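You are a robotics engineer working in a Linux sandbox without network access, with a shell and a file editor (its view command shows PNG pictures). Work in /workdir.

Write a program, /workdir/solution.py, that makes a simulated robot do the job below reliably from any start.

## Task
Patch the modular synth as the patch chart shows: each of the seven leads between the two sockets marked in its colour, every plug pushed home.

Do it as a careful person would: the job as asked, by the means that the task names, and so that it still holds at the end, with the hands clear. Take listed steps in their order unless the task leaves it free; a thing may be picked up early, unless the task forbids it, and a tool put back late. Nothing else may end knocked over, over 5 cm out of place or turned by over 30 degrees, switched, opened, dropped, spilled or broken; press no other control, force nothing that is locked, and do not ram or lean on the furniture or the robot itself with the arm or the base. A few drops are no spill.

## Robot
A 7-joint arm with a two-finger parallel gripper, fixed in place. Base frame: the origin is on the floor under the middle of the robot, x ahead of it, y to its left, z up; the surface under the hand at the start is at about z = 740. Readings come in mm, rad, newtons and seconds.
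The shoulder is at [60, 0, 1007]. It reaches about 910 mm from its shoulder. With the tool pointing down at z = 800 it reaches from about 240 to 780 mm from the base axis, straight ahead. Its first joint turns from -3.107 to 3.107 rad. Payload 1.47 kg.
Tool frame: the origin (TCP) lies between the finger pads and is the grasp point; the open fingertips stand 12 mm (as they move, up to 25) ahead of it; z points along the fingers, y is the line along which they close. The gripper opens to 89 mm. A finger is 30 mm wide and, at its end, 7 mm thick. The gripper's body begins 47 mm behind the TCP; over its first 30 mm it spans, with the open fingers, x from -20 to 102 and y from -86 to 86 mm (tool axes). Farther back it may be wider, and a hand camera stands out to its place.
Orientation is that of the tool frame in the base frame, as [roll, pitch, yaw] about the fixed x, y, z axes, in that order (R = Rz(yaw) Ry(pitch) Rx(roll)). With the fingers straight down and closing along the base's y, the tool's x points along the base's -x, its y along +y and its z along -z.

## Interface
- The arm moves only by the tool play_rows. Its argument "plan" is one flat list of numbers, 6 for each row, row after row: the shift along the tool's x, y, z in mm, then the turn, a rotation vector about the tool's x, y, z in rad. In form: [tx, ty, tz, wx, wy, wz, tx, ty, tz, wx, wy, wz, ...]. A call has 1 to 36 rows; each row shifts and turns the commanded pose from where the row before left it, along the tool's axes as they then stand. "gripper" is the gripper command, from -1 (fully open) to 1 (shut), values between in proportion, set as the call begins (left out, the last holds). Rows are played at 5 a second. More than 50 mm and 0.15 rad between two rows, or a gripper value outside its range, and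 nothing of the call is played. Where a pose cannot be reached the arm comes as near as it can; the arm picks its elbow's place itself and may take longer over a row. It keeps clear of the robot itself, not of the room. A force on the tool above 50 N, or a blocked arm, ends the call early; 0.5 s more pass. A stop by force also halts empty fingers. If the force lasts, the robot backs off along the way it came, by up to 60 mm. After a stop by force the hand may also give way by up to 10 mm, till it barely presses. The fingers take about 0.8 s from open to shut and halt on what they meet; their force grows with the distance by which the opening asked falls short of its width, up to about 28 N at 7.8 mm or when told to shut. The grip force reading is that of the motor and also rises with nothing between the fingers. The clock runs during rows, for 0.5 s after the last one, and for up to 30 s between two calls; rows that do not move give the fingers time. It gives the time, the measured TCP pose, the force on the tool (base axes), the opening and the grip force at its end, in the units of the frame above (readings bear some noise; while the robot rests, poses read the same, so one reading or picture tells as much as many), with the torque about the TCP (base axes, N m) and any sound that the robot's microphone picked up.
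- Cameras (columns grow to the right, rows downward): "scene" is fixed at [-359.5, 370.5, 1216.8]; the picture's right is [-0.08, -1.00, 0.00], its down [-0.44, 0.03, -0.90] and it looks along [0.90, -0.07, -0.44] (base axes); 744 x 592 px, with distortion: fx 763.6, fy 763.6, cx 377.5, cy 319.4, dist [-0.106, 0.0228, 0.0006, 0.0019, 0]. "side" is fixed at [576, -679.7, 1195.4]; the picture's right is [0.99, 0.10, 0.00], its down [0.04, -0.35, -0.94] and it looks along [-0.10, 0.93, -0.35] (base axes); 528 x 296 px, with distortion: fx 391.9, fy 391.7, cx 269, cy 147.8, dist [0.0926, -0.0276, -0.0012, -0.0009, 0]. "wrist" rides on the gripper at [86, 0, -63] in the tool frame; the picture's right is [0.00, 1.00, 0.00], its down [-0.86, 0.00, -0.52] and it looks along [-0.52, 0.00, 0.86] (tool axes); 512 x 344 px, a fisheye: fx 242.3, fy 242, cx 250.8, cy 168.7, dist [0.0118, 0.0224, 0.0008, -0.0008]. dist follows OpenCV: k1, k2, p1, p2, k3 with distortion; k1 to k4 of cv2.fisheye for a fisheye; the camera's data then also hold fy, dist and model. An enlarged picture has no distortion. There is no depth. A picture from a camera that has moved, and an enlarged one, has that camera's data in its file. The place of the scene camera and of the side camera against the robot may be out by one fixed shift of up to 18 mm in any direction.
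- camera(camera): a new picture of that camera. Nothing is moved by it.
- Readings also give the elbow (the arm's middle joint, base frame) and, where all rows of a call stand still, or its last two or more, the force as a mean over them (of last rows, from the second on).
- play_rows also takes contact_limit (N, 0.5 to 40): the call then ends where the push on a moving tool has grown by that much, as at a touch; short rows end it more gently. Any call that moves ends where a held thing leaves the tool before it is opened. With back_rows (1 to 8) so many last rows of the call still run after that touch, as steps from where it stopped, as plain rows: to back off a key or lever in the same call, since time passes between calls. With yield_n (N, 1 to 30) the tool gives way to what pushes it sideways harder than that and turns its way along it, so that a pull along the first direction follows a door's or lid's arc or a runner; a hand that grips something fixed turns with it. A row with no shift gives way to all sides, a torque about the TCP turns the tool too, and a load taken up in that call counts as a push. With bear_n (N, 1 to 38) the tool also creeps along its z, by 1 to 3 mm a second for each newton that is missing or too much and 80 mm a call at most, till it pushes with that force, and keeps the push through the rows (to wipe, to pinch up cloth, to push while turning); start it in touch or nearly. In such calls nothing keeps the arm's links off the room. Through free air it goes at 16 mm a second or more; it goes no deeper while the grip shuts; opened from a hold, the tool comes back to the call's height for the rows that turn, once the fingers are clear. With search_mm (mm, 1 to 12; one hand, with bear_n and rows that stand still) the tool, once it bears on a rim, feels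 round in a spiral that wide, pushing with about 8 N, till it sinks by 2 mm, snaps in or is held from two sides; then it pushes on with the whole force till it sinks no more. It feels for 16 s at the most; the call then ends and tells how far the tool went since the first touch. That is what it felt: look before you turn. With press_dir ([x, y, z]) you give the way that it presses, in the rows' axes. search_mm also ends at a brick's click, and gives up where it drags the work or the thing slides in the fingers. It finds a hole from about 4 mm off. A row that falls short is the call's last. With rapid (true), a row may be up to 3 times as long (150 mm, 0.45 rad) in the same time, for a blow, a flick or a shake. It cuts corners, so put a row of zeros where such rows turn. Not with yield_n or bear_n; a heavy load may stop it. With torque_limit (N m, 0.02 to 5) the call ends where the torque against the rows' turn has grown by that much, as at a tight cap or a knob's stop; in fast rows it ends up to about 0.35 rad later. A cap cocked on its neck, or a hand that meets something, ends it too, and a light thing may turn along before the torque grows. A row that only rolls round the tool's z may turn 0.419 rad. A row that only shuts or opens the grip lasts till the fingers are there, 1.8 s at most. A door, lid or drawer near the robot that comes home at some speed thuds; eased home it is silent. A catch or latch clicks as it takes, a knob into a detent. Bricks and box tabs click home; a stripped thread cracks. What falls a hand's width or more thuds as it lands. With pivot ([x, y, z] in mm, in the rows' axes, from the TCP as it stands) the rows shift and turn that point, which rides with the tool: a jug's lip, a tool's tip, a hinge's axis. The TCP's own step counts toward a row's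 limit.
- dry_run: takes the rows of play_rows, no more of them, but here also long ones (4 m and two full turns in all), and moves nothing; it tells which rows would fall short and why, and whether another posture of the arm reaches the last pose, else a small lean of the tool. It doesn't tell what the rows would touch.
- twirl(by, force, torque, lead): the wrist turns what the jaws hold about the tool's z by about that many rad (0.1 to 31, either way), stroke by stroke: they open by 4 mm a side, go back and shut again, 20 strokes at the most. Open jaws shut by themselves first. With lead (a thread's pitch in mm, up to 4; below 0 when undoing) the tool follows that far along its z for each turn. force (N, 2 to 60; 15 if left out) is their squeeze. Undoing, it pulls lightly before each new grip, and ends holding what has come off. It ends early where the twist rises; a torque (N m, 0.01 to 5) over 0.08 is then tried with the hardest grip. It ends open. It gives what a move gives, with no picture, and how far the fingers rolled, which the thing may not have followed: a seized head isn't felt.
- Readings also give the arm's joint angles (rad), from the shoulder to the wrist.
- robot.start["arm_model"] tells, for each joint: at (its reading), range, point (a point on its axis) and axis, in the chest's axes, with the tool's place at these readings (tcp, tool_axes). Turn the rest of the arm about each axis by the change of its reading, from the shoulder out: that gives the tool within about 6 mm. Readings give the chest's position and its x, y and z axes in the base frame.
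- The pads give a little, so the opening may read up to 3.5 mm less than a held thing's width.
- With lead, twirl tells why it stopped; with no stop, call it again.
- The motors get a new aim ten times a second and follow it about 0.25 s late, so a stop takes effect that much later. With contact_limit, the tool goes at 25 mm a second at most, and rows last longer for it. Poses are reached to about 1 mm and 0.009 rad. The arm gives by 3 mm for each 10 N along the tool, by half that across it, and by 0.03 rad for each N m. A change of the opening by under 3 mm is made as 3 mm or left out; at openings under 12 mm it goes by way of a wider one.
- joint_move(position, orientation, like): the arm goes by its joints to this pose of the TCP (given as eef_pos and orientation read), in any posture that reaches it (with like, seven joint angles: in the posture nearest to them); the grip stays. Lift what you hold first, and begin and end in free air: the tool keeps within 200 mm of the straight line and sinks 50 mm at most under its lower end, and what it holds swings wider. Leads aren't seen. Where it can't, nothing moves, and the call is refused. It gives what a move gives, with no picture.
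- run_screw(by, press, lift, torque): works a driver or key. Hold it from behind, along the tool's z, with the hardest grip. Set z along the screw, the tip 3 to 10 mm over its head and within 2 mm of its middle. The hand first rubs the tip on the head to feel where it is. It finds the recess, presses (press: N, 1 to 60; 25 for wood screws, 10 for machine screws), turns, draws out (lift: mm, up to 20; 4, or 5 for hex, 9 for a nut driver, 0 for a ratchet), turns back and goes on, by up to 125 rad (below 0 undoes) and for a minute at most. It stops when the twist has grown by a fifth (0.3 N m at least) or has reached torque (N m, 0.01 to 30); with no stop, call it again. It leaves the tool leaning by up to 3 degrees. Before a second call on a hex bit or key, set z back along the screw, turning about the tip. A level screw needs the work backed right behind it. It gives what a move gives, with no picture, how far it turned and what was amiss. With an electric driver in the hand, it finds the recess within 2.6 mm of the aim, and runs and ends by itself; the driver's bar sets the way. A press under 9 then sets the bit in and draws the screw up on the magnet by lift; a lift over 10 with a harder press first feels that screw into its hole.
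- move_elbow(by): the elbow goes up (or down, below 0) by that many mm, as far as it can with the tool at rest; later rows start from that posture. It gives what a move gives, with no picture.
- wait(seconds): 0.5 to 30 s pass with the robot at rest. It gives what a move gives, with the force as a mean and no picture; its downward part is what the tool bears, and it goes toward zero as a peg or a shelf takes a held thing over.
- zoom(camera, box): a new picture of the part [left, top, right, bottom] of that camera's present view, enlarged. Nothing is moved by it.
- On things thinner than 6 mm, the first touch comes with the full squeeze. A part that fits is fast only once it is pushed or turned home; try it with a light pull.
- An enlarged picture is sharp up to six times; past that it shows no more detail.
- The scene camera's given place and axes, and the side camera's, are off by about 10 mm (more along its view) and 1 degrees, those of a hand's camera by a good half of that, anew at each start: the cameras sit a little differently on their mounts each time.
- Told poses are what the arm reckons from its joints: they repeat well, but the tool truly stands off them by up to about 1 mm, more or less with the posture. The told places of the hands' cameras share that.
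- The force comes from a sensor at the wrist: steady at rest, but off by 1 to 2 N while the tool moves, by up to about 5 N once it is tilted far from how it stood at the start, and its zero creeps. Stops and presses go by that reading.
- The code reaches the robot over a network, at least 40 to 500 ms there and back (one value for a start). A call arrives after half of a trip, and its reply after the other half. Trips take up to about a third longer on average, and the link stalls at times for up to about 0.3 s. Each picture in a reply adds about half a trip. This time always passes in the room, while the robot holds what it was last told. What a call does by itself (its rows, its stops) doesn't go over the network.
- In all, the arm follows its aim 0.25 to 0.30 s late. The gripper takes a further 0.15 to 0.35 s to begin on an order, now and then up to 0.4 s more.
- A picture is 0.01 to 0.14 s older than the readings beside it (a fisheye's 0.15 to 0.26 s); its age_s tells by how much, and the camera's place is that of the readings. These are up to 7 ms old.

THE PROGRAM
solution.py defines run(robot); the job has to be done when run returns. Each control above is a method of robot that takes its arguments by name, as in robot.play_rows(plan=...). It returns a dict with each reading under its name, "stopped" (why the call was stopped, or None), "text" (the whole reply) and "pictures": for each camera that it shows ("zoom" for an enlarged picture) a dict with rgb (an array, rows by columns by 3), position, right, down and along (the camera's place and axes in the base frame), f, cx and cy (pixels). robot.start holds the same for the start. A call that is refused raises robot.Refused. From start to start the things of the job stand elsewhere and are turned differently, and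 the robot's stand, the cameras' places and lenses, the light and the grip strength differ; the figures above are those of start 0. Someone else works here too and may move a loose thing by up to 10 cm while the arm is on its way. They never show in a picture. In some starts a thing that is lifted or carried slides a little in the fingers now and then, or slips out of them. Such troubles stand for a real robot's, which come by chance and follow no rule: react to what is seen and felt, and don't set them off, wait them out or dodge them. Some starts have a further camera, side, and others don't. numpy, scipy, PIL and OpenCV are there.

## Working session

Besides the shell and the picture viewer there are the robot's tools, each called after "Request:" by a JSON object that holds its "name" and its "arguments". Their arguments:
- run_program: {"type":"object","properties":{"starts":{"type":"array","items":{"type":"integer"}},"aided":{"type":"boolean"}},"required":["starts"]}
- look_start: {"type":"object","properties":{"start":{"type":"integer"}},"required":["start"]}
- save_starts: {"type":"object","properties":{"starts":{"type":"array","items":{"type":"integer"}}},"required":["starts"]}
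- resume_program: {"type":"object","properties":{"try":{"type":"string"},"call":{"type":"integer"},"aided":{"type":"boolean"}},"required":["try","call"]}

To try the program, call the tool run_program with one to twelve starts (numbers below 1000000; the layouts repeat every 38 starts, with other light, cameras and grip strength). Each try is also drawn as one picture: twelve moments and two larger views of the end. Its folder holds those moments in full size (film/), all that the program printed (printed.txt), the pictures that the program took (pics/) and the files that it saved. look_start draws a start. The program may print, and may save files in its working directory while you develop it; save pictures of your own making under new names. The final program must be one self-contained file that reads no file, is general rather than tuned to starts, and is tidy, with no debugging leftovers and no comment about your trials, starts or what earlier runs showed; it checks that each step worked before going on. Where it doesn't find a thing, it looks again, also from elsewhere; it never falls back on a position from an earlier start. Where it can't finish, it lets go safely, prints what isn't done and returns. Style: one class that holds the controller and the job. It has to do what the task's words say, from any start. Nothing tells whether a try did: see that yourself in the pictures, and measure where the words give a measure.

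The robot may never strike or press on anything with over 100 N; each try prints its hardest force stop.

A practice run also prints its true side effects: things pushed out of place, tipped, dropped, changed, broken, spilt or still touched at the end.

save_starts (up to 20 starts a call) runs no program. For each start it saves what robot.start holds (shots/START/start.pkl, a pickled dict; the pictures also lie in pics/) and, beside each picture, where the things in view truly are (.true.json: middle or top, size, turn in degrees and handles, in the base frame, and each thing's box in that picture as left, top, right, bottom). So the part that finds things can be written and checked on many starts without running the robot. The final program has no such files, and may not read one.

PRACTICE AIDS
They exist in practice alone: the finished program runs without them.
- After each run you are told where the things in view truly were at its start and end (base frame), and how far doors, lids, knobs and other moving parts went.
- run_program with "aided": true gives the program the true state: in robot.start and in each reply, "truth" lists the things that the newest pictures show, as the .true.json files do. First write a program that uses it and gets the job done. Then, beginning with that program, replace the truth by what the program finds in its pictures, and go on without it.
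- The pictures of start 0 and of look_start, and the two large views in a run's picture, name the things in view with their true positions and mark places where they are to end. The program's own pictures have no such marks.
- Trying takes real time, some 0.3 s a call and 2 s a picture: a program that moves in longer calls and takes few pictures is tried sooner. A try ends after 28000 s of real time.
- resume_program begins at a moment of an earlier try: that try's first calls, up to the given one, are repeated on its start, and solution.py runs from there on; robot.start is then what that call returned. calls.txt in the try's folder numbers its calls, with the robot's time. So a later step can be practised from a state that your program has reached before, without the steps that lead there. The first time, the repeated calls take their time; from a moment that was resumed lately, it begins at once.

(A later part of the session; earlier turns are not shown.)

```bash
cd /workdir && ls && ls dev src && wc -l src/*.py && cat src/00_head.py src/10_geom.py src/15_arm.py
```

```text
dev
pics
runs
shots
solution.py
src
start0
dev:
_sol.py
at.sh
cal12.pkl
ck.py
coarse.pkl
col.py
data.py
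e1.py
e10.py
e2.py
e3.py
e4.py
e5.py
e6.py
e7.py
e8.py
e9.py
ed.py
geo.py
hi.sh
kin.py
lib0.py
load.py
mk.py
montage.py
out
pic.py
rec.py
show.sh
src_swivel
t1.py
t10.py
t11.py
t12.py
t13.py
t14.py
t2.py
t3.py
t4.py
t5.py
t6.py
t7.py
t8.py
t9.py
t_cal.py
t_ch.py
t_ch0.py
t_coarse.py
t_col.py
t_gr.py
t_held.py
t_held2.py
t_kin.py
t_pl.py
t_pl2.py
t_pl3.py
t_pl4.py

src:
00_head.py
10_geom.py
15_arm.py
20_synth.py
25_chart.py
30_plugs.py
40_room.py
45_grips.py
60_job.py
62_find.py
64_take.py
66_plug.py
68_main.py
   60 src/00_head.py
  145 src/10_geom.py
   99 src/15_arm.py
  156 src/20_synth.py
   58 src/25_chart.py
  272 src/30_plugs.py
  138 src/40_room.py
   82 src/45_grips.py
  253 src/60_job.py
   82 src/62_find.py
  212 src/64_take.py
  137 src/66_plug.py
   32 src/68_main.py
 1726 total
"""Patch a modular synth as its patch chart shows.

A lying plug is taken by a corner of the finger pads with the hand leaning back over its cord,
so that it stands upright once the hand has swung a quarter turn.  It is set into its socket,
gripped anew and pushed until it snaps.  Lengths are in mm, angles in rad, forces in N.
"""
from contextlib import suppress
from dataclasses import dataclass, replace
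from itertools import product

import cv2
import numpy as np
from scipy import ndimage, optimize
from scipy.spatial.transform import Rotation

UP = np.array([0.0, 0.0, 1.0])
TABLE = 740.0

# The synth, in its own frame: u along the rows, v toward the knobs, origin amid the sockets.
PANEL_HEIGHT = 53.0
PITCH = 35.0
ROW_V = (-19.5, 19.5)
LIGHT_COLUMNS = (0, 2, 3, 5, 6, 9)
PANEL_V = (-36.8, 91.7)
CASE_U, CASE_V = 188.0, (-43.0, 98.0)
KNOB_V = 72.5
SOCKETS = [(row, column) for row in range(2) for column in range(10)]

# The chart, in its own frame: amid the sockets of its drawing, x to the right, y up along it.
CHART_SCALE, CHART_HEIGHT, CHART_LEAN = 1.114, 152.5, np.radians(30)
CHART_BOX = ((-216, -178, -12), (216, 134, 3))

# Colours of the leads and of what lies behind them, as shares of the light modules' colour.
COLOURS = {"red": (0.9, 0.24, 0.22), "yellow": (1.1, 0.93, 0.22), "purple": (0.63, 0.35, 0.85),
           "blue": (0.25, 0.42, 0.88), "green": (0.27, 0.69, 0.36), "orange": (1.12, 0.6, 0.22),
           "white": (1.15, 1.14, 1.12)}
WOOD, CHEEK, BLACK = (0.88, 0.72, 0.5), (0.5, 0.31, 0.19), (0.2, 0.2, 0.21)

# A plug, along its axis from the barrel's front shoulder.
PIN_LENGTH = 14.0
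BARREL_LENGTH, BARREL_RADIUS, CHAMFER = 24.0, 5.5, 0.6
PLUG_BACK = 36.0
PROFILE = (BARREL_LENGTH, 26.0, PLUG_BACK), (BARREL_RADIUS, 4.05, 2.8)

# How far under the top of a socket's nut a pin's tip meets the panel, and the socket's spring.
RIM_DEPTH, DETENT = 1.8, 8.5

# A lead: how high it is held to hang free, and how far apart its plugs' backs may be once one is in.
HANGING, TETHER = 345.0, 215.0

# How far around a standing plug, and how high over the panel, its cord may loop.
LOOP_RADIUS, LOOP_HEIGHT = 85.0, 160.0

# The hand: the rear corner of the fingertips, and the point of their ends that pushes, in the tool frame.
CORNER, LEDGE = np.array([-15.0, 0.0, 25.5]), np.array([-15.0, 0.0, 19.0])
CAMERA, CAMERA_TILT, LINK_RADIUS = np.array([86.0, 0.0, -63.0]), -0.54, 52.0
GAP, NARROW, GRIP_DEPTH = 22.0, 18.0, 4.7

# Beyond this far to the synth's side, things up to this height may stand; behind it is the wall.
WORK_U, WORK_V, UNKNOWN_HEIGHT = 400.0, 330.0, 170.0


# ---------------------------------------------------------------- geometry

def unit(v):
    v = np.asarray(v, float)
    return v / np.maximum(np.linalg.norm(v, axis=-1, keepdims=True), 1e-12)


def turn(vector):
    """Rotation matrix of a rotation vector."""
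    return cv2.Rodrigues(np.asarray(vector, float))[0]


def turn_between(a, b):
    """Rotation vector, in base axes, that takes orientation a to b."""
    return Rotation.from_matrix(b @ a.T).as_rotvec()


def axes(z, x):
    """Orientation with this z axis and its x axis nearest to x."""
    z = unit(z)
    x = unit(x - z * np.dot(x, z))
    return np.column_stack([x, np.cross(z, x), z])


def heading(angle):
    return np.array([np.cos(angle), np.sin(angle), 0.0])


def bearing_of(direction):
    return np.arctan2(direction[1], direction[0])


def wrapped(angle):
    return (angle + np.pi) % (2 * np.pi) - np.pi


def softened(errors):
    """Errors, in spreads, with the large ones made to count less."""
    return errors / (1 + (errors / 2) ** 2) ** 0.35


def stance(R):
    """An orientation of the hand as its swing from pointing down (x, y) and its camera's heading."""
    side = np.cross(-UP, R[:, 2])
    swing = unit(side) * np.arctan2(np.linalg.norm(side), -R[2, 2])
    return np.array([swing[0], swing[1], bearing_of(turn(-swing) @ R[:, 0])])


def from_stance(values):
    return turn([values[0], values[1], 0.0]) @ axes(-UP, heading(values[2]))


def leaning(camera, lean):
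    """Orientation with the camera at this heading and the fingers leaning that far toward it."""
    ahead = heading(camera)
    return axes(ahead * np.sin(lean) - UP * np.cos(lean), ahead)


@dataclass
class Frame:
    """A place and orientation in the base frame."""
    p: np.ndarray
    R: np.ndarray

    def out(self, local):
        return self.p + np.asarray(local, float) @ self.R.T

    def into(self, points):
        return (np.asarray(points, float) - self.p) @ self.R

    def shifted(self, by):
        return Frame(self.p + by, self.R)


def stacked(frames):
    return np.array([frame.p for frame in frames]), np.array([frame.R for frame in frames])


def upright(x, y, z, yaw):
    return Frame(np.array([x, y, z], float), axes(UP, heading(yaw)))


def socket_place(socket):
    row, column = socket
    return np.array([(column - 4.5) * PITCH, ROW_V[row], 0.0])


@dataclass
class View:
    """A picture with its camera (axes: right, down, along) and its likeness to each lead's colour."""
    rgb: np.ndarray
    frame: Frame
    focal: np.ndarray
    centre: np.ndarray
    dist: np.ndarray = None
    fisheye: bool = False
    likes: dict = None

    @classmethod
    def of(cls, picture):
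        R = axes(picture["along"], np.asarray(picture["right"], float))
        return cls(np.asarray(picture["rgb"]), Frame(np.array(picture["position"], float), R),
                   np.array([picture["f"], picture.get("fy", picture["f"])]),
                   np.array([picture["cx"], picture["cy"]]), picture.get("dist"),
                   picture.get("model") == "fisheye")

    def project(self, points):
        """Pixels of points; those behind the camera land far outside the picture."""
        q = self.frame.into(points)
        ahead = q[..., 2:] > 1.0
        xy = q[..., :2] / np.where(ahead, q[..., 2:], 1.0)
        if self.dist is not None:
            k = self.dist
            r = np.maximum(np.linalg.norm(xy, axis=-1, keepdims=True), 1e-9)
            if self.fisheye:
                t = np.arctan(r)
                xy = xy * t * (1 + k[0] * t ** 2 + k[1] * t ** 4 + k[2] * t ** 6 + k[3] * t ** 8) / r
            else:
                xy = xy * (1 + k[0] * r ** 2 + k[1] * r ** 4)
                ahead = ahead & (r < 1.2)
        return np.where(ahead, xy * self.focal + self.centre, -1e4)

    def rays(self, pixels):
        """Directions of the pixels of an enlarged picture."""
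        xy = (np.asarray(pixels, float) - self.centre) / self.focal
        return unit(np.concatenate([xy, np.ones_like(xy[..., :1])], -1)) @ self.frame.R.T

    def holds(self, pixels, margin=0):
        height, width = self.rgb.shape[:2]
        return ((pixels >= margin) & (pixels <= np.array([width, height]) - 1 - margin)).all(-1)

    def sample(self, points, image=None):
        """The picture's (or this image's) values at a 2-D array of points, and which are in view."""
        pixels = self.project(points).astype(np.float32)
        image = self.rgb.astype(np.float32) if image is None else image
        values = cv2.remap(image, pixels[..., 0], pixels[..., 1], cv2.INTER_LINEAR,
                           borderMode=cv2.BORDER_REPLICATE)
        return values, self.holds(pixels)


def plane_grid(frame, us, vs):
    u, v = np.meshgrid(us, vs)
    return frame.out(np.stack([u, v, np.zeros_like(u)], -1))


# ---------------------------------------------------------------- the arm's kinematics

@dataclass
class Chain:
    """The joints of the arm; its methods take a stack of postures."""
    at: np.ndarray
    limits: np.ndarray
    points: np.ndarray
    spins: np.ndarray
    tool: Frame

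    @classmethod
    def of(cls, start):
        model, chest = start["arm_model"], np.array(start["chest position"])
        x, _, z = np.array(model["tool_axes"])
        return cls(np.array(model["at"]), np.array(model["range"]), np.array(model["point"]) + chest,
                   unit(model["axis"]), Frame(np.array(model["tcp"]) + chest, axes(z, x)))

    def forward(self, q):
        """Place and orientation of the tool, and a point and the axis of each joint."""
        R, shift = np.tile(np.eye(3), (len(q), 1, 1)), np.zeros((len(q), 3))
        points, spins = [], []
        for point, spin, angle in zip(self.points, self.spins, (q - self.at).T):
            points.append(R @ point + shift)
            spins.append(R @ spin)
            R = R @ Rotation.from_rotvec(angle[:, None] * spin).as_matrix()
            shift = points[-1] - R @ point
        return R @ self.tool.p + shift, R @ self.tool.R, np.stack(points, 1), np.stack(spins, 1)

    def poses(self, q):
        return [Frame(*pose) for pose in zip(*self.forward(q)[:2])] if len(q) else []

    def strain(self, q):
        """How awkward postures are, near a joint's end or with the elbow swung out; slope and bend of it."""
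        margin = np.array([0.6, 0.4, 0.4, 0.4, 0.6, 0.4, 0.6])
        near = q - np.clip(q, self.limits[:, 0] + margin, self.limits[:, 1] - margin)
        over = q - np.clip(q, self.limits[:, 0] + 0.12, self.limits[:, 1] - 0.12)
        weight = np.array([0, 0.1, 0.15, 0, 0.1, 0, 0])
        return ((4 * near ** 2 + 200 * over ** 2 + weight * q ** 2).sum(1),
                4 * near + 200 * over + weight * q, 4 * (near != 0) + 200 * (over != 0) + weight)

    def solve(self, p, R, q, steps=40):
        """Easy postures near q that put the tool at these poses, and whether they do."""
        for step in range(steps + 1):
            at, facing, points, spins = self.forward(q)
            error = np.hstack([(p - at) / 300,
                               Rotation.from_matrix(R @ facing.transpose(0, 2, 1)).as_rotvec()])
            if step == steps:
                return q, np.linalg.norm(error, axis=1) < 0.004
            J = np.concatenate([np.cross(spins, at[:, None] - points) / 300, spins], 2)
            _, slope, bend = self.strain(q)
            damping = bend + (0.6 if step < steps - 2 else 6.0)
            dq = np.linalg.solve(2e4 * J @ J.transpose(0, 2, 1) + damping[:, None] * np.eye(7),
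                                 2e4 * J @ error[..., None] - slope[..., None])[..., 0]
            q = q + dq / np.maximum(1, np.abs(dq).max(1, keepdims=True) / 0.4)

    def postures(self, poses, like=None, pull=0.0):
        """The easiest posture for each pose, drawn toward a given one, and its cost (infinite if out of reach)."""
        p, R = stacked(poses)
        bearing = np.arctan2(p[:, 1], p[:, 0] - self.points[0, 0])
        roll = wrapped(bearing - np.array([stance(r)[2] for r in R]))
        seeds = [] if like is None else [np.tile(like, (len(p), 1))]
        for last in (roll, roll - 2 * np.pi * np.sign(roll)):
            seeds.append(np.tile([0.0, 0.3, 0.0, 2.0, 0.0, 1.0, 0.0], (len(p), 1)))
            seeds[-1][:, 0], seeds[-1][:, 6] = bearing, np.clip(last, -2.8, 2.8)
            level = R[:, 2, 0] > 0.85
            seeds[-1][level, 1:] = [0.9, 0.0, 2.3, 0.0, -1.2, 0.0]
        q, reached = self.solve(np.vstack([p] * len(seeds)), np.vstack([R] * len(seeds)), np.vstack(seeds))
        cost = self.strain(q)[0] + (0 if like is None else pull * np.linalg.norm(q - like, axis=1))
        cost = np.where(reached, cost, np.inf).reshape(len(seeds), -1)
        return q.reshape(len(seeds), -1, 7)[cost.argmin(0), np.arange(len(p))], cost.min(0)

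    def sweep(self, first, last, height, radius):
        """Postures from one to another, with the tool this high over its lower end.

        It goes straight, or, given a radius, round the base and at least so far from it.
        """
        ends = self.forward(np.array([first, last]))[0]
        radii = np.hypot(ends[:, 0], ends[:, 1])
        tops = np.column_stack([ends[:, :2] * np.maximum(1, radius / radii)[:, None],
                                np.maximum(ends[:, 2], ends[:, 2].min() + height)])
        corners = np.vstack([ends[0], tops, ends[1]])
        lengths = np.linalg.norm(np.diff(corners, axis=0), axis=1) + [1, 1 + 150 * np.abs(last - first).max(), 1]

        def between(*values):
            return np.interp(np.linspace(0, lengths.sum(), 49), np.r_[0, np.cumsum(lengths)], values)

        p = np.column_stack([between(*values) for values in corners.T])
        if radius:
            p[:, :2] = unit(p[:, :2]) * between(*np.hypot(corners[:, 0], corners[:, 1]))[:, None]
        q = first + np.outer(between(0, 0, 1, 1), last - first)
        for _ in range(10):
            at, _, points, spins = self.forward(q)
            J = np.cross(spins, at[:, None] - points)
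            dq = (J @ np.linalg.solve(J.transpose(0, 2, 1) @ J + 3000 * np.eye(3), (p - at)[..., None]))[..., 0]
            q = np.clip(q + dq / np.maximum(1, np.abs(dq).max(1, keepdims=True) / 0.3), *(self.limits + [0.08, -0.08]).T)
        return np.vstack([first, q[1:-1], last])
```

```bash
cd /workdir && cat src/40_room.py src/45_grips.py src/60_job.py
```

```text
# ---------------------------------------------------------------- keeping clear of the room

def box_points(low, high, step):
    """Points all over the faces of a box."""
    ticks = [np.linspace(a, b, int(np.ceil((b - a) / step)) + 1) for a, b in zip(low, high)]
    points = np.stack(np.meshgrid(*ticks), -1).reshape(-1, 3)
    return points[((points == low) | (points == high)).any(1)]


def box_distance(points, low, high):
    out = np.maximum(np.subtract(low, points), np.subtract(points, high))
    return np.linalg.norm(np.maximum(out, 0), axis=-1) + np.minimum(out.max(-1), 0)


def hand_outline(opening):
    """Points on the hand, in the tool frame, and the room that each should have."""
    half = opening / 2
    fingers = np.vstack([box_points((-15, half, -10), (15, half + 8, CORNER[2]), 10),
                         box_points((-11, half, -25), (11, half + 16, 12), 16)])
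    body = np.vstack([box_points(low, high, 22) for low, high in (
        ((-14, -max(54, half + 42), -75), (14, max(54, half + 42), -30)),
        ((-22, -53, -70), (22, 53, -42)), ((-32, -53, -110), (32, 53, -70)),
        ((-39, -50, -180), (39, 50, -110)), ((-58, -22, -122), (-30, 22, -72)),
        ((40, -8, -122), (72, 8, -90)))])
    camera = CAMERA + box_points((-14, -14, -27), (14, 14, 0), 14) @ turn([0, CAMERA_TILT, 0]).T
    points = np.vstack([fingers, fingers * [1, -1, 1], body, camera])
    return points, np.where(np.arange(len(points)) < 2 * len(fingers), 0.0, 3.0)


def link_spheres(joint_points, tool_places):
    """Centres of spheres of LINK_RADIUS that cover forearm and wrist."""
    elbow, wrist, flange = joint_points[:, 3], joint_points[:, 5], joint_points[:, 6]
    back = unit(flange - tool_places)
    return np.stack([elbow + (wrist - elbow) * share for share in (0.3, 0.55, 0.8, 1.0)]
                    + [flange + back * 50, flange + back * 95], 1)


@dataclass
class Room:
    """What stands in the way: table, synth, chart, standing plugs and the unknown to the sides."""
    synth: Frame
    chart: Frame
    column: np.ndarray
    plugs: tuple = ()
    edge: Frame = None

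    def distance(self, points, near=None):
        """How far points are from all but the table; around `near` nothing unknown stands."""
        local = self.synth.into(points)
        gap = np.minimum(box_distance(local, (-CASE_U, CASE_V[0], -99), (CASE_U, CASE_V[1], 0)),
                         box_distance(local, (-170, KNOB_V - 12, 0), (170, KNOB_V + 12, 20)))
        gap = np.minimum(gap, box_distance(self.chart.into(points), *CHART_BOX) - 6)
        gap = np.minimum(gap, np.maximum(np.linalg.norm(points[..., :2] - self.column[:2], axis=-1) - 55,
                                         points[..., 2] - self.column[2] - 55))
        for socket in self.plugs:
            off = local - socket_place(socket)
            radial = np.linalg.norm(off[..., :2], axis=-1) - BARREL_RADIUS
            gap = np.minimum(gap, np.maximum(radial, off[..., 2] - PLUG_BACK - 4))
        aside = np.maximum(WORK_U - np.abs(local[..., 0]), points[..., 2] - TABLE - UNKNOWN_HEIGHT)
        if near is not None:
            aside = np.maximum(aside, 115 - np.linalg.norm((points - near)[..., :2], axis=-1))
        return np.minimum(np.minimum(gap, aside), WORK_V - local[..., 1])

    def clearance(self, poses, opening, spheres=None, near=None):
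        """The room to spare at each pose, for the hand and, if given, for the links' spheres."""
        outline, room = hand_outline(opening)
        points = np.array([pose.out(outline) for pose in poses])
        gap = (np.minimum(self.distance(points, near), points[..., 2] - TABLE + 4) - room).min(1)
        if spheres is not None:
            links = np.minimum(self.distance(spheres, near), spheres[..., 2] - TABLE)
            gap = np.minimum(gap, links.min(1) - LINK_RADIUS)
        return gap

    def from_loops(self, poses):
        """How far the hand is, at each pose, from where the cords of the standing plugs may loop."""
        outline = hand_outline(GAP)[0][::3]
        local = self.synth.into([pose.out(outline) for pose in poses])
        gap = np.full(len(poses), 200.0)
        for socket in self.plugs:
            radial = np.linalg.norm((local - socket_place(socket))[..., :2], axis=-1)
            gap = np.minimum(gap, np.maximum(radial - LOOP_RADIUS, local[..., 2] - LOOP_HEIGHT).min(1))
        return gap

    def on_table(self, points):
        """How far places are within the free part of the table."""
        level = points * [1, 1, 0] + UP * (TABLE + 45)
        return np.minimum(self.distance(level), self.edge.into(level)[..., 1])

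    def hides(self, eye, point):
        line = point + np.linspace(0.06, 1, 40)[:, None] * (eye - point)
        return self.distance(line, point).min() < 0


def glide(start, goal):
    """Poses, a row apart, straight from start to goal."""
    twist = turn_between(start.R, goal.R)
    count = int(max(np.linalg.norm(goal.p - start.p) / 45, np.linalg.norm(twist) / 0.135)) + 1
    return [Frame(start.p + (goal.p - start.p) * share, turn(twist * share) @ start.R)
            for share in np.arange(1, count + 1) / count]


def rows_along(start, poses):
    rows = []
    for pose in poses:
        rows.append(np.r_[start.into(pose.p), turn_between(start.R, pose.R) @ start.R])
        start = pose
    return rows


class Litter:
    """A map of where each lead was last seen to lie on the table."""
    CELL, LOW, HIGH = 4.0, np.array([-200.0, -800.0]), np.array([900.0, 800.0])

    def __init__(self):
        columns, rows = ((self.HIGH - self.LOW) / self.CELL).astype(int)
        self.maps = {colour: np.zeros((rows, columns), bool) for colour in COLOURS}

    def note(self, view, grey):
        grid = plane_grid(upright(0, 0, TABLE + 3, 0), *(np.arange(low, high, self.CELL)
                                                         for low, high in zip(self.LOW, self.HIGH)))
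        rgb, valid = view.sample(grid)
        valid &= rgb.sum(-1) > 0.33 * grey.sum()
        for colour, like in view.likes.items():
            self.maps[colour][valid] = view.sample(grid, cv2.dilate(like, np.ones((3, 3))))[0][valid] > 0.6

    def bends_left(self, colour, plug):
        """Whether, looking the way its pin points, more of a plug's lead lies to its left than to its right."""
        offsets = self.LOW + self.CELL * np.argwhere(self.maps[colour])[:, ::-1] - plug.middle[:2]
        near = offsets[np.linalg.norm(offsets, axis=1) < 180]
        return (near @ np.cross(UP, plug.a)[:2]).sum() > 0

    def at(self, points, but):
        """Whether any lead but one lies at these points."""
        others = np.any([seen for colour, seen in self.maps.items() if colour != but], 0)
        cells = np.round((points[..., :2] - self.LOW) / self.CELL).astype(int)
        return others[np.clip(cells[..., 1], 0, len(others) - 1), np.clip(cells[..., 0], 0, others.shape[1] - 1)]


# ---------------------------------------------------------------- grips

def lowest_corner(pose):
    """The height of the lowest corner of the fingertips, opened for a plug."""
    return pose.out([[x, y * (GAP / 2 + 7), CORNER[2]] for x in (-15, 15) for y in (-1, 1)])[:, 2].min()


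@dataclass(frozen=True)
class Grip:
    """How the hand holds a barrel: at an angle to it, the camera on the pin's side (1) or the cord's."""
    angle: float
    side: int
    along: float
    roll: float = 0.0

    @property
    def for_plugging(self):
        return replace(self, roll=0.0) in PLUGGING

    def down(self, plug):
        return turn(plug.a * self.roll) @ unit(plug.a * plug.a[2] - UP)

    def on(self, plug):
        """The hand's pose: the fingertips' lowest corner so far along the plug, past its axis or on the table."""
        eased = Plug(plug.p, unit(plug.a * [1, 1, 0.5])) if plug.on_table else plug
        down, c, s = self.down(eased), np.cos(self.angle), np.sin(self.angle)
        R = axes(eased.a * c + down * s, self.side * (eased.a * s - down * c))
        corner = CORNER * [self.side * (1 if c >= 0 else -1), 1, 1]
        pose = Frame(plug.behind(self.along) + GRIP_DEPTH * down - R @ corner, R)
        if plug.on_table:
            return pose.shifted(UP * (TABLE + BARREL_RADIUS - GRIP_DEPTH - lowest_corner(pose)))
        return pose

    def before(self, plug):
        """The pose from which the hand takes a last look and closes in."""
        pose = self.on(plug)
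        return pose.shifted(-45 * pose.R[:, 2] - 10 * self.down(plug))


def centred(angle):
    """How far along a plug the fingertips' lowest corner is when the pads are centred on its barrel."""
    slope = np.tan(angle)
    return BARREL_LENGTH / 2 + np.clip(GRIP_DEPTH * (slope - 1 / slope) / 2, -15, 15)


PLUGGING = [Grip(np.radians(angle), -1, 28.0) for angle in (75, 79, 68)]


def grips_on(plug):
    """Grips for plugging, and others by which a plug can only be moved about, each with what speaks against it."""
    rolls = np.radians([0, -8, 8] if plug.on_table else [0, -15, 15, -35, 35, -60, 60, -90, 90])
    grips = list(zip((0.0, 0.3, 0.5), PLUGGING)) + [
        (3 + 0.8 * np.cos(angle) ** 2 + 0.04 * shift, Grip(angle, side, centred(angle) + shift))
        for angle, shift, side in product(np.radians([45, 60, 75, 89, 105, 120, 135]), (0, 7), (1, -1))]
    return [(cost + abs(roll) * (5 if plug.on_table else 0.4), replace(grip, roll=roll))
            for (cost, grip), roll in product(grips, rolls)]


def underfoot(views, pose):
    """How much of any lead lies where the fingers of this pose come down."""
    x, y = np.meshgrid(np.linspace(-15, 15, 11), [-19, -15, -11.5, -8.5, 8.5, 11.5, 15, 19])
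    ends = pose.out(np.stack([x, y, np.full_like(x, CORNER[2])], -1)).reshape(-1, 3)
    lowest = ends[:, 2].min()
    backs = ends[ends[:, 2] < lowest + 1] - np.array([3, 6, 9, 12])[:, None, None] * pose.R[:, 2]
    points = np.vstack([ends, *backs])
    points = points[points[:, 2] < lowest + 6] * [1, 1, 0] + UP * (lowest + 3)
    seen = [np.max([view.sample(points[None], like)[0] for like in view.likes.values()], 0) for view in views]
    return np.sqrt(6 * np.min(seen, 0).mean())


def lead_order(patch):
    """The leads in an order that fills a back socket, where possible, before the one in front of it."""
    order, left = [], dict(patch)
    while left:
        waiting = {socket for pair in left.values() for socket in pair}
        order.append(min(left, key=lambda name: (
            sum((1, column) in waiting - set(left[name]) for row, column in left[name] if row == 0),
            -sum(row for row, _ in left[name]), min(column for _, column in left[name]))))
        del left[order[-1]]
    return order


# ---------------------------------------------------------------- the controller and the job

class Failed(Exception):
    """A step did not work."""


class NoWay(Failed):
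    """A move was not begun, for want of reach or room."""


class Patcher:
    def __init__(self, robot):
        self.robot = robot
        self.chain = Chain.of(robot.start)
        self.bias = np.zeros(3)
        self.held = None
        self.grip = None
        self.note(robot.start)
        self.wrist = View.of(robot.start["pictures"]["wrist"])
        self.eye = Frame(self.tool.into(self.wrist.frame.p), self.tool.R.T @ self.wrist.frame.R)
        self.mount = np.zeros(6)
        self.room = None
        self.sightings = []
        self.grey = None
        self.patch = {}
        self.hints = {colour: [] for colour in COLOURS}
        self.litter = Litter()
        self.seated = set()
        self.random = np.random.default_rng(0)
        self.doubt = 0.0

    # ------------------------------------------------------------ moving

    def note(self, reply):
        self.reply = reply
        self.tool = Frame(reply["eef_pos"] + self.bias,
                          Rotation.from_euler("xyz", reply["orientation"]).as_matrix())
        self.joints = np.array(reply["joint angles"], float)
        self.force = np.array(reply["wrist_force"], float)
        self.opening = reply["gripper_width"]
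        if self.held and self.opening < 2:
            raise Failed("the plug slipped out of the fingers")

    def play(self, rows, opening=None, **options):
        """Play rows; returns why they were stopped, if they were."""
        if opening is not None and abs(opening - self.opening) > 1.5:
            options["gripper"] = float(np.clip(1 - opening / 44.5, -1, 1))
        for first in range(0, len(rows), 36):
            self.note(self.robot.play_rows(plan=np.ravel(rows[first:first + 36]).tolist(), **options))
            if self.reply["stopped"]:
                return self.reply["stopped"]
        return None

    def follow(self, poses, still=0, **options):
        return self.play(rows_along(self.tool, poses) + [np.zeros(6)] * still, **options)

    def spare(self, postures, opening, near=None):
        """The room to spare for hand and links in each of these postures."""
        places, facings, points, _ = self.chain.forward(postures)
        return self.room.clearance([Frame(*pose) for pose in zip(places, facings)], opening,
                                   link_spheres(points, places), near)

    def stops_along(self, track, opening, near, needs):
        """Few places on a track between which the joints can go straight, or None if it isn't clear.

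        `needs` is the room wanted from solid things and from loops of cord; near the ends, less will do.
        """
        def gaps(postures):
            return np.column_stack([self.spare(postures, opening, near), self.room.from_loops(self.chain.poses(postures))])

        places, ends, stops = self.chain.forward(track)[0], gaps(track[[0, -1]]) - [3, 15], [0]
        while stops[-1] < len(track) - 1:
            for k in range(len(track) - 1, stops[-1], -3):
                line = np.linspace(track[stops[-1]], track[k], k - stops[-1] + 1)
                at = self.chain.forward(line)[0]
                off = np.linalg.norm(at[:, None] - places, axis=-1)
                if off.min(1).max() > (25 if self.held else 80) or at[:, 2].min() < at[[0, -1], 2].min() - 25:
                    continue
                if (gaps(line) >= np.minimum((ends + 0.12 * off[:, [0, -1], None]).min(1), needs)).all():
                    stops.append(k)
                    break
            else:
                return None
        return stops[1:]

    def hop(self, pose, posture):
        """Go by the joints to a pose; returns whether the robot found a way."""
        try:
            self.note(self.robot.joint_move(position=(pose.p - self.bias).tolist(), like=posture.tolist(),
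                                            orientation=Rotation.from_matrix(pose.R).as_euler("xyz").tolist()))
        except self.robot.Refused:
            return False
        if self.reply["stopped"]:
            raise Failed(self.reply["stopped"])
        return True

    def go_along(self, track, stops, goal):
        """Hop from stop to stop, or to places beside them; where the robot finds no way, go straight by rows."""
        poses = self.chain.poses(track[:-1]) + [goal]
        for stop in stops:
            beside = [k for k in stop + np.array([0, 2, -2, 4, -4]) if 0 < k < stops[-1]]
            if not any(self.hop(poses[k], track[k]) for k in (beside if stop < stops[-1] else [stop])):
                line = glide(self.tool, poses[stop])
                if (np.abs(track[stop] - self.joints).max() > 1.6
                        or self.room.clearance(line, self.opening, near=goal.p).min() < 0):
                    return False
                if self.follow(line):
                    raise Failed(self.reply["stopped"])
        return True

    def travel(self, goal, opening=None, near=None, tethered=False, like=None):
        """Go through free air to a pose, in an easy posture or in one like a given one."""
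        width = max(self.opening, opening or 0)
        like, pull = (self.joints, 0.4 if tethered else 0.08) if like is None else (like, 1.0)
        last, cost = self.chain.postures([goal], like, pull)
        routes = product((0, 50, 100), (0, 1)) if tethered else product((0, 70, 150, 260), (0, 1, 470))
        refusals = 0
        for needs, (height, radius) in product(((18, 0), (8, 0), (8, -np.inf), (0, -np.inf)), routes):
            if not np.isfinite(cost[0]) or refusals > 8:
                break
            track = self.chain.sweep(self.joints, last[0], height, radius)
            stops = self.stops_along(track, width, near, needs)
            if stops and self.go_along(track, stops, goal):
                if opening is not None and abs(opening - self.opening) > 1.5:
                    self.play([np.zeros(6)] * 4, opening)
                return
            refusals += bool(stops)
        raise NoWay("there is no clear way")

    # ------------------------------------------------------------ looking

    def eye_pose(self, target, distance, R, slant=0.3):
        """The pose with this orientation whose camera sees the target, past the fingertips."""
        return Frame(target - R @ (self.eye.p + distance * np.array([-np.sin(slant), 0, np.cos(slant)])), R)

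    def picture(self, target, radius):
        """An enlarged picture of what lies around a target; the tool's reading is tied to the camera's."""
        told = Frame(self.tool.out(self.eye.p), self.tool.R @ self.eye.R)
        camera = mounted(replace(self.wrist, frame=told), self.mount)
        size = np.array(camera.rgb.shape[1::-1])
        middle = np.clip(camera.project(target), 20, size - 20)
        half = max(22.0, camera.focal[0] * np.arctan2(radius, np.linalg.norm(target - camera.frame.p)))
        reach = np.minimum([half, 0.7 * half], np.minimum(middle, size - middle))
        box = np.round(np.r_[middle - reach, middle + reach]).astype(int).tolist()
        view = View.of(self.robot.zoom(camera="wrist", box=box)["pictures"]["zoom"])
        R = view.frame.R @ self.eye.R.T
        self.tool = Frame(view.frame.p - R @ self.eye.p, R)
        self.bias = self.tool.p - self.reply["eef_pos"]
        view = mounted(view, self.mount)
        if self.grey is not None:
            view.likes = likenesses(view, self.grey)
        return view

    def view_from(self, pose, target, radius, opening=None):
        self.travel(pose, opening, near=target)
        self.play([np.zeros(6)])
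        return self.picture(target, radius)

    def look_at(self, target, distance, radius, unlike=(), opening=None):
        """Look down on a place from an easy pose that is unlike those of some earlier views."""
        outward = np.cross(-UP, unit(target * [1, 1, 0]))[:2]
        poses = [self.eye_pose(target, distance, from_stance(np.r_[outward * lean, camera]))
                 for camera in stance(self.tool.R)[2] + np.radians(np.arange(0, 360, 30))
                 for lean in (-0.2, 0.0, 0.25, 0.5)]
        postures, cost = self.chain.postures(poses)
        cost[self.spare(postures, max(self.opening, opening or 0), target) < 20] = np.inf
        cost += np.maximum(0, -self.room.from_loops(poses)) / 20
        for k, pose in enumerate(poses):
            eye = pose.out(self.eye.p)
            sight = unit(eye - target)
            cost[k] += (0.15 * np.abs(postures[k] - self.joints).max() + 2 * (1 - sight[2])
                        + 3 * self.room.hides(eye, target + UP * 8)
                        + sum(3 * max(0, 1 - np.linalg.norm(sight - unit(view.frame.p - target)) / 0.45)
                              for view in unlike))
        for k in np.argsort(cost)[:4]:
            if np.isfinite(cost[k]):
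                try:
                    view = self.view_from(poses[k], target, radius, opening)
                except Failed:
                    continue
                self.litter.note(view, self.grey)
                return view
        raise Failed("no pose to look from")

    # ------------------------------------------------------------ learning the scene

    def front_pose(self, target, distance, side, lean, slant):
        """A pose that sees the target from in front of the synth, turned so far to the side."""
        camera = bearing_of(-self.room.synth.R[:, 1]) + np.radians(side)
        return self.eye_pose(target, distance, leaning(camera, np.radians(lean)), slant)

    def sight_synth(self, view, reach):
        """Add the sockets in a view to the sightings, and fit synth and camera to all of these."""
        guess = synth_near(view, self.room.synth, reach)[0]
        found = find_sockets(view, guess, 10)
        if len(found) < 6:
            return False
        sightings = self.sightings + [(unmounted(view, self.mount), found)]
        synth, mount, misfit = fit_synth(sightings, self.room.synth if self.sightings else guess)
        if misfit > 0.12:
            return False
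        self.sightings, self.room.synth, self.mount = sightings, synth, mount
        return True

    def find_synth(self):
        """Find the synth in the pictures at hand, then by looking around, and fit it coarsely."""
        pictures = self.robot.start["pictures"]
        views = [View.of(pictures[name]) for name in ("scene", "wrist")]
        for bearing in (None, 0.0, 0.8, -0.8):
            if bearing is not None:
                self.travel(Frame(450 * heading(bearing) + UP * (TABLE + 380), leaning(bearing + 1.5, 0)))
                views = [View.of(self.robot.camera(camera=name)["pictures"][name]) for name in ("scene", "wrist")]
            for guess in synth_candidates(views, 2):
                self.room = Room(guess, chart_frame(guess, 0, 215, 0), self.chain.points[0])
                try:
                    view = self.view_from(self.front_pose(guess.p, 340, 60, -5, 0.3), guess.p, 240)
                except Failed:
                    continue
                self.sightings = []
                if self.sight_synth(view, 60):
                    self.grey = light_grey(view, self.room.synth)
                    return
        raise Failed("the synth was not found")

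    def read_patch(self):
        """Find the chart and read which two sockets each colour joins."""
        self.room.chart = chart_frame(self.room.synth, 0, 215, 0)
        for side, distance in ((15, 420), (0, 400), (-20, 380), (25, 380)):
            target = self.room.chart.p
            try:
                view = self.view_from(self.front_pose(target, distance, side, -42, 0.42), target, 310)
            except Failed:
                continue
            chart, fit = find_chart(view, self.room.synth)
            if fit > 0.55:
                self.room.chart = chart
                marked = read_chart(view, chart)
                if fit > 0.75 and len(marked) == len(COLOURS) and all(len(pair) == 2 for pair in marked.values()):
                    return marked
        raise Failed("the chart could not be read")

    def calibrate(self):
        """Look at the sockets from above and from poses like those of the work, to learn how the camera sits."""
        for u, distance, side, lean in ((40, 230, 90, 25), (-40, 230, -90, 25), (-90, 170, -30, -30),
                                        (0, 190, 25, -35), (90, 170, 35, -30)):
            target = self.room.synth.out([u, 0, 0])
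            with suppress(NoWay):
                view = self.view_from(self.front_pose(target, distance, side, lean, 0.42), target, 0.62 * distance)
                self.sight_synth(view, 30 if len(self.sightings) < 3 else 8)
        if len(self.sightings) < 4:
            raise Failed("the sockets could not be measured")
```

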